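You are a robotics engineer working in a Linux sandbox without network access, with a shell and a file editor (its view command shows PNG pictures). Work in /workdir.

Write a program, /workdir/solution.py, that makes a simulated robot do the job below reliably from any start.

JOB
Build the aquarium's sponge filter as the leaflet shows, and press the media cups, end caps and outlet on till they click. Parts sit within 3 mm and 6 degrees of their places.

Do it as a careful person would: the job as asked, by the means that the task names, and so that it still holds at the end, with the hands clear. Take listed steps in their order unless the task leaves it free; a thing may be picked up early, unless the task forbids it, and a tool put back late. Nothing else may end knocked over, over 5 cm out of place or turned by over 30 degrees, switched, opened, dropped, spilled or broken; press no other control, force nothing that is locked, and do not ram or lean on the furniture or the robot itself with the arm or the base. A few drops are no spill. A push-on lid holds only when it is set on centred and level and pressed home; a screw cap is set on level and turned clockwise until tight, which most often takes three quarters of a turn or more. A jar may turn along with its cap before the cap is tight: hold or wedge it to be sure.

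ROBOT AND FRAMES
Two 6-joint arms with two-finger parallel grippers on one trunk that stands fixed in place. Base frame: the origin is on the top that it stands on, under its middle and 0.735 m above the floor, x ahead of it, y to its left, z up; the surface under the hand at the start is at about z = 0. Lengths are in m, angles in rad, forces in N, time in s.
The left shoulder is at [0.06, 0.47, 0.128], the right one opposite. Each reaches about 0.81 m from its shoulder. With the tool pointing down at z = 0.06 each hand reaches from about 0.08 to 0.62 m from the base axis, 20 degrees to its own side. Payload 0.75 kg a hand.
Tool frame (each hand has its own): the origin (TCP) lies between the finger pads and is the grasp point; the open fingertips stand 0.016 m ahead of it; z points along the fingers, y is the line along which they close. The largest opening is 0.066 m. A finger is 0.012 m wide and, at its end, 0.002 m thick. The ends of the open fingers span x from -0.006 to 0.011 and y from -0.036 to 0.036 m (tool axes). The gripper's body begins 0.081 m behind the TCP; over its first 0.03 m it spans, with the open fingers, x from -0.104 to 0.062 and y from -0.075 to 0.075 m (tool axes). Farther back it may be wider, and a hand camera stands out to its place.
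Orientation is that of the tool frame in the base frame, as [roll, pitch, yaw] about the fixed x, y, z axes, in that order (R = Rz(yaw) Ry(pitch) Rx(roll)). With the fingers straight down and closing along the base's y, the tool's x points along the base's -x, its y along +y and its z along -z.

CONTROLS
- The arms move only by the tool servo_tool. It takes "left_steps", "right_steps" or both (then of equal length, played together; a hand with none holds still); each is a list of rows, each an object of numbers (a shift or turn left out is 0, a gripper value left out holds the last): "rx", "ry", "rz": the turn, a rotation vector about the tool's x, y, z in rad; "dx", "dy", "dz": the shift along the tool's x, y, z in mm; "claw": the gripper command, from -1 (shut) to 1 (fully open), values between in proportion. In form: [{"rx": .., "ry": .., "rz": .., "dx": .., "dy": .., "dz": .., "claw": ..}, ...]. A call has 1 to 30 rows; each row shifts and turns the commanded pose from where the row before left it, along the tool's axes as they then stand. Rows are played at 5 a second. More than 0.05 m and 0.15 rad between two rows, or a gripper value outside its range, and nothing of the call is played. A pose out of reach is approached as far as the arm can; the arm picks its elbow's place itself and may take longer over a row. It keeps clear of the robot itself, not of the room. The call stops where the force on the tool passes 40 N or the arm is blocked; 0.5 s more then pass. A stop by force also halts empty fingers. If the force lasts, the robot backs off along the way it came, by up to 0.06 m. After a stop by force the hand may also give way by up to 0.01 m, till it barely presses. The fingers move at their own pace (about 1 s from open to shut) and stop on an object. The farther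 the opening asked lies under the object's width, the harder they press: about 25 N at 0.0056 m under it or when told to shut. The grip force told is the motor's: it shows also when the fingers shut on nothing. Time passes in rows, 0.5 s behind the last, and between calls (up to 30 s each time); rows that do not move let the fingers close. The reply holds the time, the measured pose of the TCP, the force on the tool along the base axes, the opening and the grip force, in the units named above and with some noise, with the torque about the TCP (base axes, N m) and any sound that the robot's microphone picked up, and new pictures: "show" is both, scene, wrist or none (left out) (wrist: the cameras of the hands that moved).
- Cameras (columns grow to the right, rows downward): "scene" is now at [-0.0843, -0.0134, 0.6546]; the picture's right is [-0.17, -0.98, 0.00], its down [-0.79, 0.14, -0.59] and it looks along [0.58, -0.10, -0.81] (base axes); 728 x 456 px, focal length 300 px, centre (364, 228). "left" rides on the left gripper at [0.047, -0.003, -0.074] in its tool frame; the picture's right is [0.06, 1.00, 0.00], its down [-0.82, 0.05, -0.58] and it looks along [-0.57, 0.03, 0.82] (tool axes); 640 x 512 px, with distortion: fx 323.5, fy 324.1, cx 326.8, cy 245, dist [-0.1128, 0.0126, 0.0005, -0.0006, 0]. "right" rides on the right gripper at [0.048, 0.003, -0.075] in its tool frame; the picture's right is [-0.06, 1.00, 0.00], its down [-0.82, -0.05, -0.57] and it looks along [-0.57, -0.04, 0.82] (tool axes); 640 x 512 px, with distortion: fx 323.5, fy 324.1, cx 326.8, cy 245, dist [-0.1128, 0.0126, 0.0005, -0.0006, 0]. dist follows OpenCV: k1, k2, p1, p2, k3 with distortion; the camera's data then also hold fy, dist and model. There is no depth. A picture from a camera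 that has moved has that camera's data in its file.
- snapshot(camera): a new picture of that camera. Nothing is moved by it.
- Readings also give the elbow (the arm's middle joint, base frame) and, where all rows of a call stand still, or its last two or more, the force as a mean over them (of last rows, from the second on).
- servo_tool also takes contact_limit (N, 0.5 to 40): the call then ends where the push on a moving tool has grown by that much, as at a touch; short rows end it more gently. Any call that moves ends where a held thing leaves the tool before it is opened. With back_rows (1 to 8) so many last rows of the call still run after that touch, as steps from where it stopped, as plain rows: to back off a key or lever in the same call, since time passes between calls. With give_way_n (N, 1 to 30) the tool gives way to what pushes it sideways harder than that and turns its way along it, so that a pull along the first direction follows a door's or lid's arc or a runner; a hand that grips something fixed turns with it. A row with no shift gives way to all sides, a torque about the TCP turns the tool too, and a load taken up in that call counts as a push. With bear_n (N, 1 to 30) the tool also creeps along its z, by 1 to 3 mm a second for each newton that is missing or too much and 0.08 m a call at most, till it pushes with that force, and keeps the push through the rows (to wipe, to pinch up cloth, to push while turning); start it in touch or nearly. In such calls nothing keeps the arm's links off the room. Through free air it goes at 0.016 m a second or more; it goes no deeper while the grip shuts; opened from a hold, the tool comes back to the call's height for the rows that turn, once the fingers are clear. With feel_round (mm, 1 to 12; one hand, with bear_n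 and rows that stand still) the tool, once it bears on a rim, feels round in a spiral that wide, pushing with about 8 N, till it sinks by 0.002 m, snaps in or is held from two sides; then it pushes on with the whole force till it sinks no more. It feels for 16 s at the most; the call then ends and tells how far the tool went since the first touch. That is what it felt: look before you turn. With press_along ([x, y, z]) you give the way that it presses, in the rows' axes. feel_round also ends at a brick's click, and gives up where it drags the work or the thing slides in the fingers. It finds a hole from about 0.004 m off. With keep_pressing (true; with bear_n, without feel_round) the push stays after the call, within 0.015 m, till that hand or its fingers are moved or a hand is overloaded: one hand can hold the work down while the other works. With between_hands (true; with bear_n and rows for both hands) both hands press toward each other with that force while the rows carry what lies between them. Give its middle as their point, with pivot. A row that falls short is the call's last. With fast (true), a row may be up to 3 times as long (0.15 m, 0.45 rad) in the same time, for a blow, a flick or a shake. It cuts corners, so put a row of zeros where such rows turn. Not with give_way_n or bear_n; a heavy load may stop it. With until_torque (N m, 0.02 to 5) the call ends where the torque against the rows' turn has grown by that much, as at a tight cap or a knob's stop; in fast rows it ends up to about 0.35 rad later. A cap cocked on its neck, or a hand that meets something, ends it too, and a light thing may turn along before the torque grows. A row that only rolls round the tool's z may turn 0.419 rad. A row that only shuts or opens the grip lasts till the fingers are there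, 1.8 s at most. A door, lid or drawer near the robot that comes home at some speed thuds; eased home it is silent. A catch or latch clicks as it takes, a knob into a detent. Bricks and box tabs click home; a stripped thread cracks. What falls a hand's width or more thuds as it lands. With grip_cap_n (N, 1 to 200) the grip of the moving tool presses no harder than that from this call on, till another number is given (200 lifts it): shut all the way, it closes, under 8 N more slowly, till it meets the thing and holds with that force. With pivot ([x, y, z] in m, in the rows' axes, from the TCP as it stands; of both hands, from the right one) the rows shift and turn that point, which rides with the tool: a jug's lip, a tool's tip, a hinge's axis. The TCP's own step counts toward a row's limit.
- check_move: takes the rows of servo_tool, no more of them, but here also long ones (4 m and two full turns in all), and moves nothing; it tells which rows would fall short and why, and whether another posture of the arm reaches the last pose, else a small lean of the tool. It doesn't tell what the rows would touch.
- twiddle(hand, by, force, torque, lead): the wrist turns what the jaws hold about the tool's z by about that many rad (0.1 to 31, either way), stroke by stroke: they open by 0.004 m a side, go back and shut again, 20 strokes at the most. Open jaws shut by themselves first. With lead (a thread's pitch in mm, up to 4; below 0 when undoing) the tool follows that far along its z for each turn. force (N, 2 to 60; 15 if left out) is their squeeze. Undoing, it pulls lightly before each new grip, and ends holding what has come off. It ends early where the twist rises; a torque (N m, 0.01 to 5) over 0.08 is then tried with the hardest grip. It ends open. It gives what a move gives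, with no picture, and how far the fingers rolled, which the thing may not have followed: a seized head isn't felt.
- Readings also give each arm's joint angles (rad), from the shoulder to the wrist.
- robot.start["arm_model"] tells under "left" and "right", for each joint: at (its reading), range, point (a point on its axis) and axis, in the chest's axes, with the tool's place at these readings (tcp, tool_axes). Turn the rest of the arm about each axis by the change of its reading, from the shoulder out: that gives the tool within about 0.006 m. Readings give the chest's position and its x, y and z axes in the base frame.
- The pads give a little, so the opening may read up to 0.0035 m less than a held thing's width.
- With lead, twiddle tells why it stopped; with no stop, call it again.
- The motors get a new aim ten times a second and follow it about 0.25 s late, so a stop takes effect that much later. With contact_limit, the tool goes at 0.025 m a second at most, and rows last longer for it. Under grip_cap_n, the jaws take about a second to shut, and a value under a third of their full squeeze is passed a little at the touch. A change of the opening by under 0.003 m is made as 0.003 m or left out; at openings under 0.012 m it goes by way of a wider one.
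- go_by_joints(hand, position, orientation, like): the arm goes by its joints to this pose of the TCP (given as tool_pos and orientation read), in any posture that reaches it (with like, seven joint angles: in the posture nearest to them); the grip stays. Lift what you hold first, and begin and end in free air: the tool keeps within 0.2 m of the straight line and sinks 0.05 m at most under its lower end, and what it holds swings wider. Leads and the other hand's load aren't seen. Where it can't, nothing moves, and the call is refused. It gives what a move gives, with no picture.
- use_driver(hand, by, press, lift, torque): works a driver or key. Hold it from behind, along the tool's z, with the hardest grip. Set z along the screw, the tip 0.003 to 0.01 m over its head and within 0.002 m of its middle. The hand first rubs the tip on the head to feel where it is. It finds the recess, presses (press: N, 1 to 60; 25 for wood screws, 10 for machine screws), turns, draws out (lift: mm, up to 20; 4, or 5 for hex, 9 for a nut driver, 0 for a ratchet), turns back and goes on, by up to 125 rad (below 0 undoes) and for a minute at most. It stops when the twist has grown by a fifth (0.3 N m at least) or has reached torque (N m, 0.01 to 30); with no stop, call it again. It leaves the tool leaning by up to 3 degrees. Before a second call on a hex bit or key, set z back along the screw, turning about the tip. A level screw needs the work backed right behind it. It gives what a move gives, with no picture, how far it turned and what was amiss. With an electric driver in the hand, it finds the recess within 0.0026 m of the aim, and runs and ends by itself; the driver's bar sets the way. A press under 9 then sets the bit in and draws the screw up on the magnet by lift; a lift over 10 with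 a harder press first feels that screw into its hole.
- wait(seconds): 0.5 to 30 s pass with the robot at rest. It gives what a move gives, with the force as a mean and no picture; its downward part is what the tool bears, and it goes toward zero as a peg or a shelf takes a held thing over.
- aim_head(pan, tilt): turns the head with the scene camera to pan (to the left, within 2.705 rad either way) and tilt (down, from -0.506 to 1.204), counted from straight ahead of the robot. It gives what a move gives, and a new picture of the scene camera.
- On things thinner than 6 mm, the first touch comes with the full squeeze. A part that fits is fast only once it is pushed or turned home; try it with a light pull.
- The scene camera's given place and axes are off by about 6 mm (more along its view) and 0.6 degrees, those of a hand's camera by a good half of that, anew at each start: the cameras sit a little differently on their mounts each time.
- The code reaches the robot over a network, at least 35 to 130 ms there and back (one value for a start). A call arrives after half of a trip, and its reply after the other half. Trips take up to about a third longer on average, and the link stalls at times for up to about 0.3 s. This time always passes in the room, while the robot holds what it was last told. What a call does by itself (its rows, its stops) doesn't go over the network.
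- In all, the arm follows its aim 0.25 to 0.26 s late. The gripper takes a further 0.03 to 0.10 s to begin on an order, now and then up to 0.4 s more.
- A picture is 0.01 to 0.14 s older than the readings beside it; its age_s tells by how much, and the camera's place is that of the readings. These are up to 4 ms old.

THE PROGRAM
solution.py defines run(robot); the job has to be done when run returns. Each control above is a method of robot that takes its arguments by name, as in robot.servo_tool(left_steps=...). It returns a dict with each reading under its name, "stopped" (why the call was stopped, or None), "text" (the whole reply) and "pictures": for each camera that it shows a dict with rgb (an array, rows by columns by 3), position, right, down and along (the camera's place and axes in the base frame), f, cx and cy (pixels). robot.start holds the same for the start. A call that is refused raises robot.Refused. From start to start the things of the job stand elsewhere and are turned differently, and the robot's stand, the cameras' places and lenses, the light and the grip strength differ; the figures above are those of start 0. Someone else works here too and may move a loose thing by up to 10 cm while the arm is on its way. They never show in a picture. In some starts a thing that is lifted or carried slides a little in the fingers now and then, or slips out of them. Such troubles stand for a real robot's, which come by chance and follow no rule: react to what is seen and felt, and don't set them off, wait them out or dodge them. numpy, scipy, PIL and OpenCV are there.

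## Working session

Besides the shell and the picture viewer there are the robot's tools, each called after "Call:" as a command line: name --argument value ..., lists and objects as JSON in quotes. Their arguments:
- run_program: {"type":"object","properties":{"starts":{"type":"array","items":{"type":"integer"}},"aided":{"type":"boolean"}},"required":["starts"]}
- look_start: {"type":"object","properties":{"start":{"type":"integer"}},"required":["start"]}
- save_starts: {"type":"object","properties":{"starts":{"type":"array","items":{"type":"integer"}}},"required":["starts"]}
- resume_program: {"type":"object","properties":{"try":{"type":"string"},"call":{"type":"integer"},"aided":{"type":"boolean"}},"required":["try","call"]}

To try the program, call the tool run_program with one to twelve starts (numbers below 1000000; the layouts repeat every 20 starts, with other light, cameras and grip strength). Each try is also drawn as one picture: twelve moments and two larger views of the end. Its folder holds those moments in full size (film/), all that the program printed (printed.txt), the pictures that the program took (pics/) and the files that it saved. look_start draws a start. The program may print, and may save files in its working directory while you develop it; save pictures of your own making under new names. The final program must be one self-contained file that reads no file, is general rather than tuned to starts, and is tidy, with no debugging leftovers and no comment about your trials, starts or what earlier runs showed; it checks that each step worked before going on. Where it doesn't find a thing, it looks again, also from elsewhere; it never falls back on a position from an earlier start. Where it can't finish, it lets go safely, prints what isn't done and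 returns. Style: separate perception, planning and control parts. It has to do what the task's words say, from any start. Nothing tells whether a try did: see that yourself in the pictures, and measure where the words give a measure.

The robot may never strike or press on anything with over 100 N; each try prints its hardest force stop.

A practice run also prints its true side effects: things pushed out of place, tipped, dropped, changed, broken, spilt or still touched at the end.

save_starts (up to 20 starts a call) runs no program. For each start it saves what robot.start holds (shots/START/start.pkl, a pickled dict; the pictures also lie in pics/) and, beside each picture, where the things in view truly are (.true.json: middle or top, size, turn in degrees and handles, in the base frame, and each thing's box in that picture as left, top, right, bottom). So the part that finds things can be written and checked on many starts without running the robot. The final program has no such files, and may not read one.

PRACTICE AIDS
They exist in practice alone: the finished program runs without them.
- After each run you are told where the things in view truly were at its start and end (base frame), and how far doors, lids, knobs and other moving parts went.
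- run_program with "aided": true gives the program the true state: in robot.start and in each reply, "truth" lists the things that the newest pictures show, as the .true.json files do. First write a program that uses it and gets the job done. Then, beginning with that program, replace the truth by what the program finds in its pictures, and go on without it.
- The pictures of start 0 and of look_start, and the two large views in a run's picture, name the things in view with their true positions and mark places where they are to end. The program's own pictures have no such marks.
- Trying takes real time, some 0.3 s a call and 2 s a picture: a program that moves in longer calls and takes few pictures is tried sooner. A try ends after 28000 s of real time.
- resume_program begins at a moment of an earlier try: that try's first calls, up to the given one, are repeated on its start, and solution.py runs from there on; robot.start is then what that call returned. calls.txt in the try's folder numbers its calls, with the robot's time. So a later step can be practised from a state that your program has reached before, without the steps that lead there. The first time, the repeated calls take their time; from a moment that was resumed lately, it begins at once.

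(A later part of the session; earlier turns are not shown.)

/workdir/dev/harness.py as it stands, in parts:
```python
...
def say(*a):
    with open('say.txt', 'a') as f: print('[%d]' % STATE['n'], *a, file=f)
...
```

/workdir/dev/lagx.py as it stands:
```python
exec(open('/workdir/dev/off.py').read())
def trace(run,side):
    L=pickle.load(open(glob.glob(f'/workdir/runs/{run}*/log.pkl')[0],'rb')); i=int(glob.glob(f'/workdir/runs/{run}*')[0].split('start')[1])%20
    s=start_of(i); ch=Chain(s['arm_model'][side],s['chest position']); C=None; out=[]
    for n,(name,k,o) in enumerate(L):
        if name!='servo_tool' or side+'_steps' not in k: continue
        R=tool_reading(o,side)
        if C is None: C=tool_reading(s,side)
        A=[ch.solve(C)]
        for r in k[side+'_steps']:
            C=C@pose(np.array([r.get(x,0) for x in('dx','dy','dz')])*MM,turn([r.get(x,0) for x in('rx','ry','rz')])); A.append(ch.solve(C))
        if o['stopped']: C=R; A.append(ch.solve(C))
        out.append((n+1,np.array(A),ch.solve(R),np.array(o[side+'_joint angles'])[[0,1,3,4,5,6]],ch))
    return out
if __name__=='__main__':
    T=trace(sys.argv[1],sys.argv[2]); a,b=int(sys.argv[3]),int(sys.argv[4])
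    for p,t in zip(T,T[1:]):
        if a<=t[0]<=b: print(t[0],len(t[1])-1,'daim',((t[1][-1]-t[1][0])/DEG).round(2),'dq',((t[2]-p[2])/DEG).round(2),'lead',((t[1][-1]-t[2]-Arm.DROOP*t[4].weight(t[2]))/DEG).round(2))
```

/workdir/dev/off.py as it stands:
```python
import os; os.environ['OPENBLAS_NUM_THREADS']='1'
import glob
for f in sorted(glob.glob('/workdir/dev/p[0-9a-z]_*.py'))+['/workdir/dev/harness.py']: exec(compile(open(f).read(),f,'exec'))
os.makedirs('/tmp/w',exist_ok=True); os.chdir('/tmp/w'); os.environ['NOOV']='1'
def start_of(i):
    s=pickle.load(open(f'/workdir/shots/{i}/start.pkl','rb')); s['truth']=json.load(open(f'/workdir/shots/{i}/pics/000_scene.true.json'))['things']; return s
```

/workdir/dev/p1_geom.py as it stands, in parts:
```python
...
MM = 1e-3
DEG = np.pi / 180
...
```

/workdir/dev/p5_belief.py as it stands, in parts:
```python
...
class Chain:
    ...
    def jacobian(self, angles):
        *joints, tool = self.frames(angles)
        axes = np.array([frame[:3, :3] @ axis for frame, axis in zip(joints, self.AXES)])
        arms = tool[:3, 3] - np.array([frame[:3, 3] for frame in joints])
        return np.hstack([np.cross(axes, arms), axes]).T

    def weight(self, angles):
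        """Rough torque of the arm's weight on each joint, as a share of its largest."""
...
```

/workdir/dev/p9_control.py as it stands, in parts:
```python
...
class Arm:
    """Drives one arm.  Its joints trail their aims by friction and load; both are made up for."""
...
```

View /tmp/a.png

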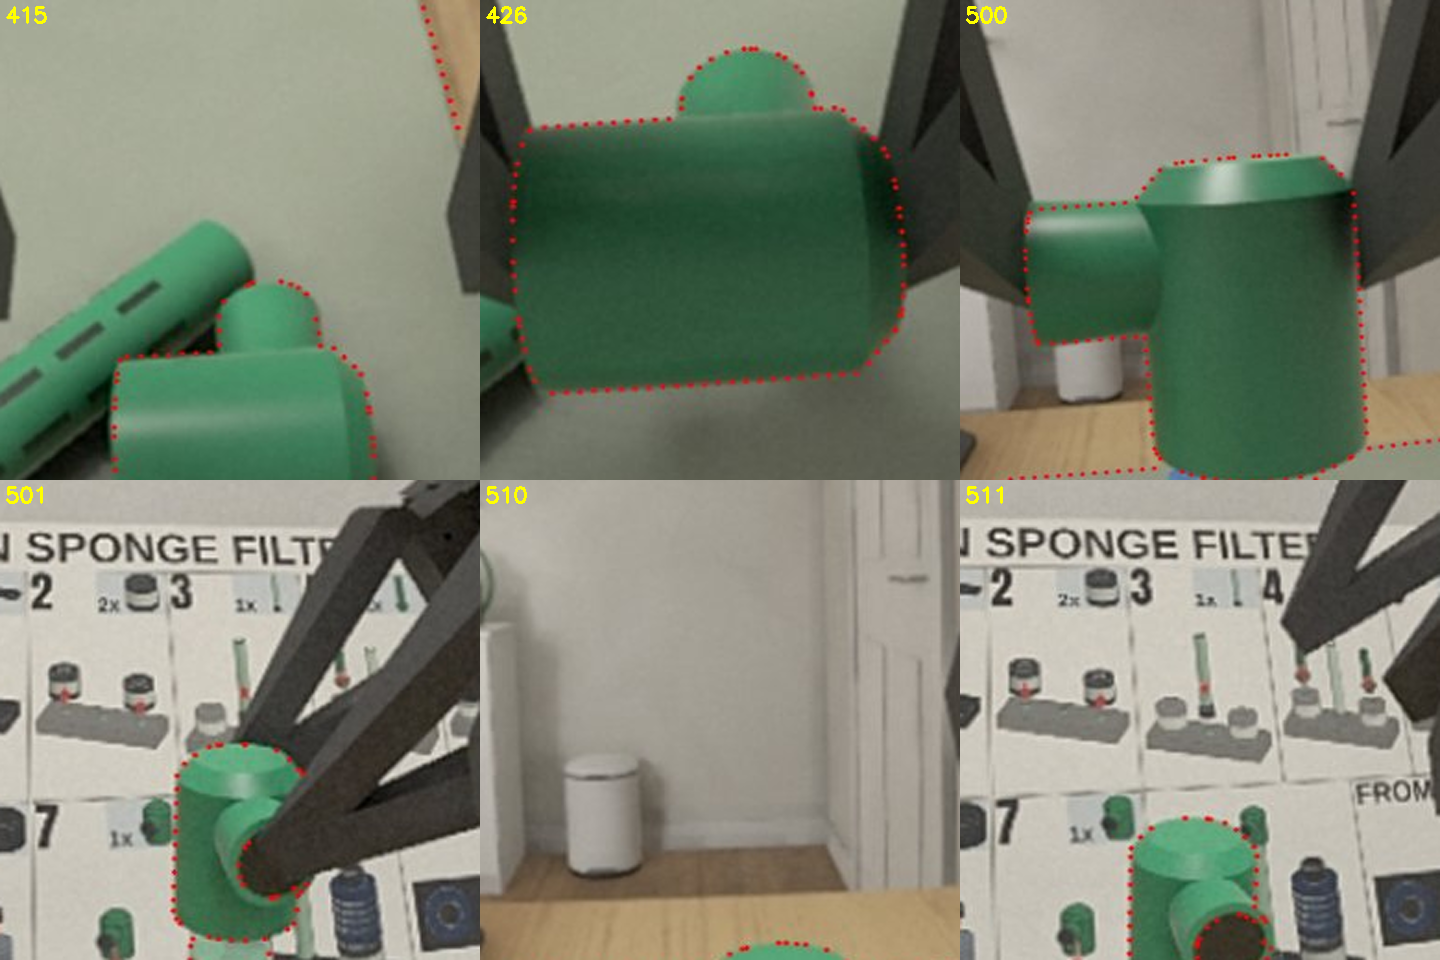

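```bash
cd /workdir && cat > /tmp/id.py <<'EOF'
exec(open('/workdir/dev/lagx.py').read().split("if __name__")[0])
W,H=260,230; im=np.full((4*H,6*W,3),255,np.uint8); r=0
for run in ('013_start0','013_start3'):
  for side in ('left','right'):
    T=trace(run,side)[:130]
    dq=np.array([t[2]-p[2] for p,t in zip(T,T[1:])])/DEG
    lead=np.array([t[1][-1]-t[2]-Arm.DROOP*t[4].weight(t[2]) for t in T[1:]])/DEG
    for j in range(6):
        o=np.array([j*W+W//2,r*H+H//2])
        for v in (-1,0,1): cv2.line(im,(j*W+5,int(o[1]-v*55)),(j*W+W-5,int(o[1]-v*55)),(200,200,200))
        cv2.line(im,(o[0],r*H+5),(o[0],r*H+H-5),(200,200,200))
        for k,(a,b) in enumerate(zip(dq[:,j],lead[:,j])):
            c=cv2.applyColorMap(np.uint8([[255*k/len(dq)]]),cv2.COLORMAP_JET)[0,0].tolist()
            cv2.circle(im,(int(o[0]+18*np.sign(a)*np.log1p(abs(a)/.1)),int(o[1]-55*np.clip(b,-2,2))),2,c,-1)
    r+=1
cv2.imwrite('/tmp/a.png',im)
EOF
python3 /tmp/id.py
```

```text
(no output)
```

View /tmp/a.png

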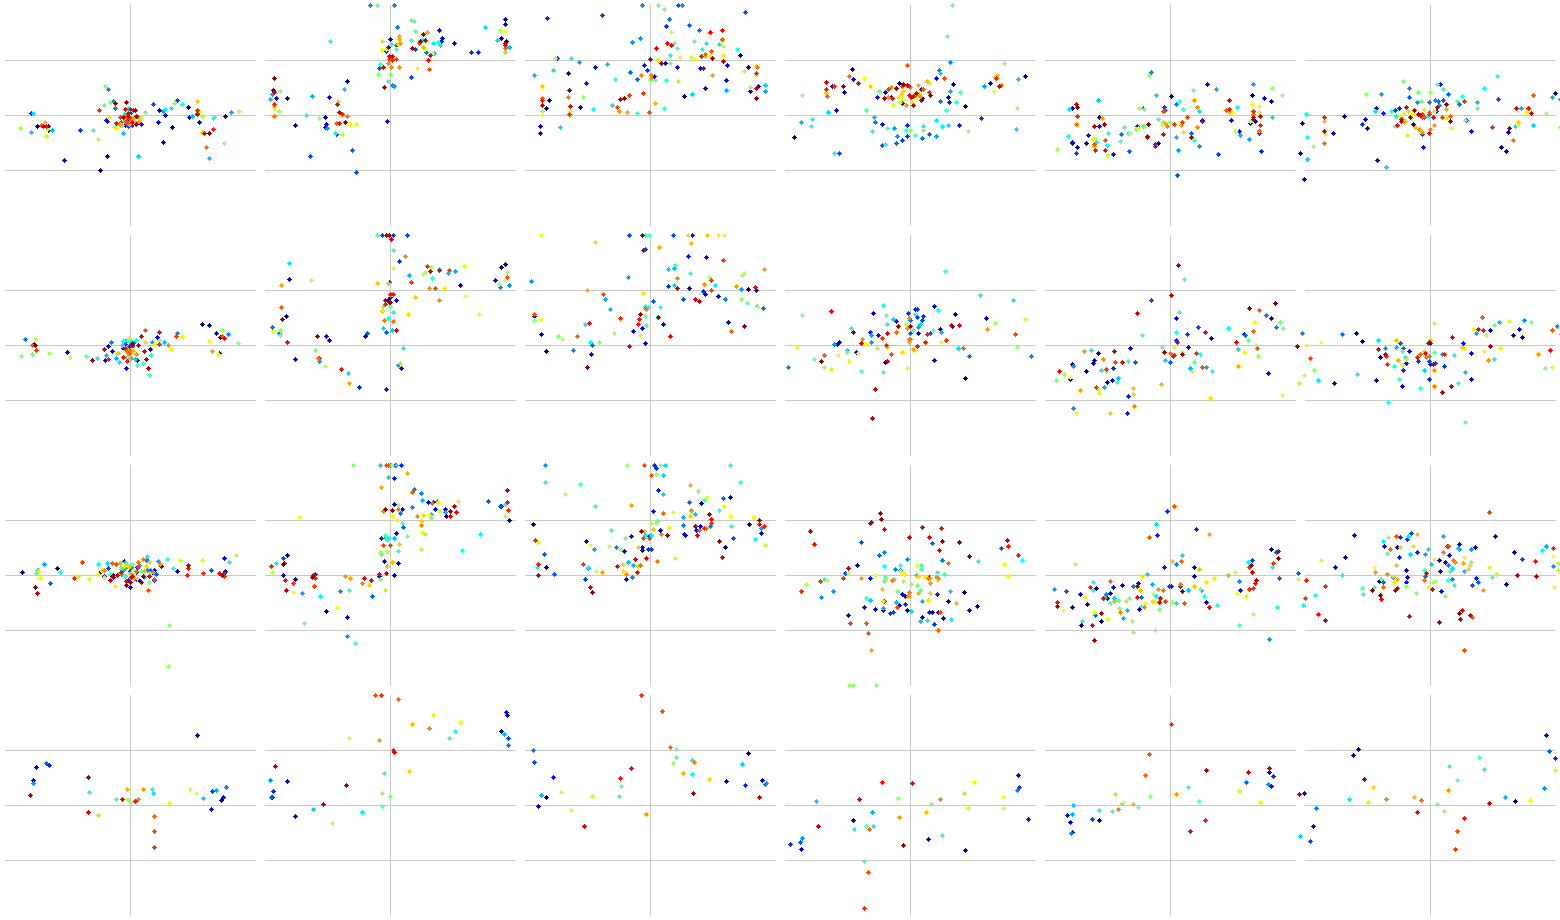

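```bash
cd /workdir && cat > /tmp/id2.py <<'EOF'
exec(open('/workdir/dev/lagx.py').read().split("if __name__")[0])
import re
from scipy.optimize import minimize
D=[]
for run in ('013_start0','013_start3','012_start11','011_start1','010_start1'):
  txt=open(glob.glob(f'/workdir/runs/{run}*/say.txt')[0]).read()
  leans={int(x) for x in re.findall(r'\[(\d+)\]\s+lean',txt)}; contact=leans|{n-1 for n in leans}|{n+1 for n in leans}
  for side in ('left','right'):
    T=trace(run,side)[:200]
    if len(T)<5: continue
    D.append([(t[1]-Arm.DROOP*t[4].weight(t[1]),p[2],t[2],t[0] in contact,t[4].jacobian(t[2]),t[3]) for p,t in zip(T,T[1:])])
d=np.array([(x[2]-x[5]) for S in D for x in S]); print('ik-read',np.median(d,0)/DEG,np.std(d-np.median(d,0),0)/DEG)
def run(f,g,out=False):
    R=[];C=[]
    for S in D:
        b=np.array([0,.65,.6,0,0,0])*DEG
        for A,q0,q1,c,J,_ in S:
            q=q0.copy()
            for a in A[1:]-b: q=np.clip(q,a-f,a+f)
            r=q-q1
            if c: continue
            small=np.abs(q1-q0).max()<3*DEG
            if small and len(A)>2: R.append(r); C.append(J[:3]@r)
            lead=A[-1]-b-q1
            b=b+(g if small else np.maximum(g,0.7))*np.where(np.abs(q-q0)>1e-9,r,lead-np.clip(lead,-f,f))
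    return np.array(R)/DEG,np.array(C)/MM
for name,f in (('old',Arm.FRICTION),('new',np.array([.1,.66,.4,.08,.22,.1])*DEG)):
  for g in (1,.7,.5,.3,.15):
    R,C=run(f,g); print(name,g,len(R),np.abs(R).mean(0).round(3),np.abs(C).mean(0).round(2))
for s in (0,.5,.75,1,1.25,1.5):
    R,C=run(np.array([.1,.66,.4,.1,.22,.1])*DEG*s,.5); print(s,np.array2string(np.abs(R).mean(0),precision=3))
EOF
python3 /tmp/id2.py
```

```text
ik-read [-58.68  11.23 -11.23  -0.07  -0.02   0.07] [ 44.23   0.06   0.08  23.43   0.08 108.57]
old 1 178 [0.06 0.1  0.23 0.2  0.28 0.26] [0.71 0.76 1.32]
old 0.7 178 [0.06 0.1  0.22 0.19 0.25 0.23] [0.65 0.71 1.26]
old 0.5 178 [0.06 0.1  0.21 0.18 0.23 0.22] [0.65 0.7  1.24]
old 0.3 178 [0.06 0.11 0.21 0.18 0.23 0.22] [0.65 0.69 1.23]
old 0.15 178 [0.06 0.11 0.21 0.18 0.23 0.21] [0.66 0.7  1.26]
new 1 178 [0.06 0.1  0.18 0.18 0.24 0.23] [0.57 0.59 1.03]
new 0.7 178 [0.05 0.1  0.18 0.17 0.21 0.23] [0.56 0.54 0.97]
new 0.5 178 [0.05 0.11 0.18 0.17 0.2  0.22] [0.55 0.53 0.97]
new 0.3 178 [0.05 0.12 0.18 0.17 0.2  0.22] [0.56 0.55 0.98]
new 0.15 178 [0.06 0.12 0.19 0.17 0.21 0.22] [0.57 0.59 1.04]
0 [0.098 0.531 0.444 0.2   0.261 0.26 ]
0.5 [0.071 0.259 0.258 0.179 0.202 0.237]
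0.75 [0.06  0.165 0.195 0.173 0.195 0.228]
1 [0.053 0.11  0.176 0.166 0.204 0.221]
1.25 [0.052 0.092 0.197 0.165 0.224 0.215]
1.5 [0.053 0.097 0.229 0.167 0.247 0.213]
```

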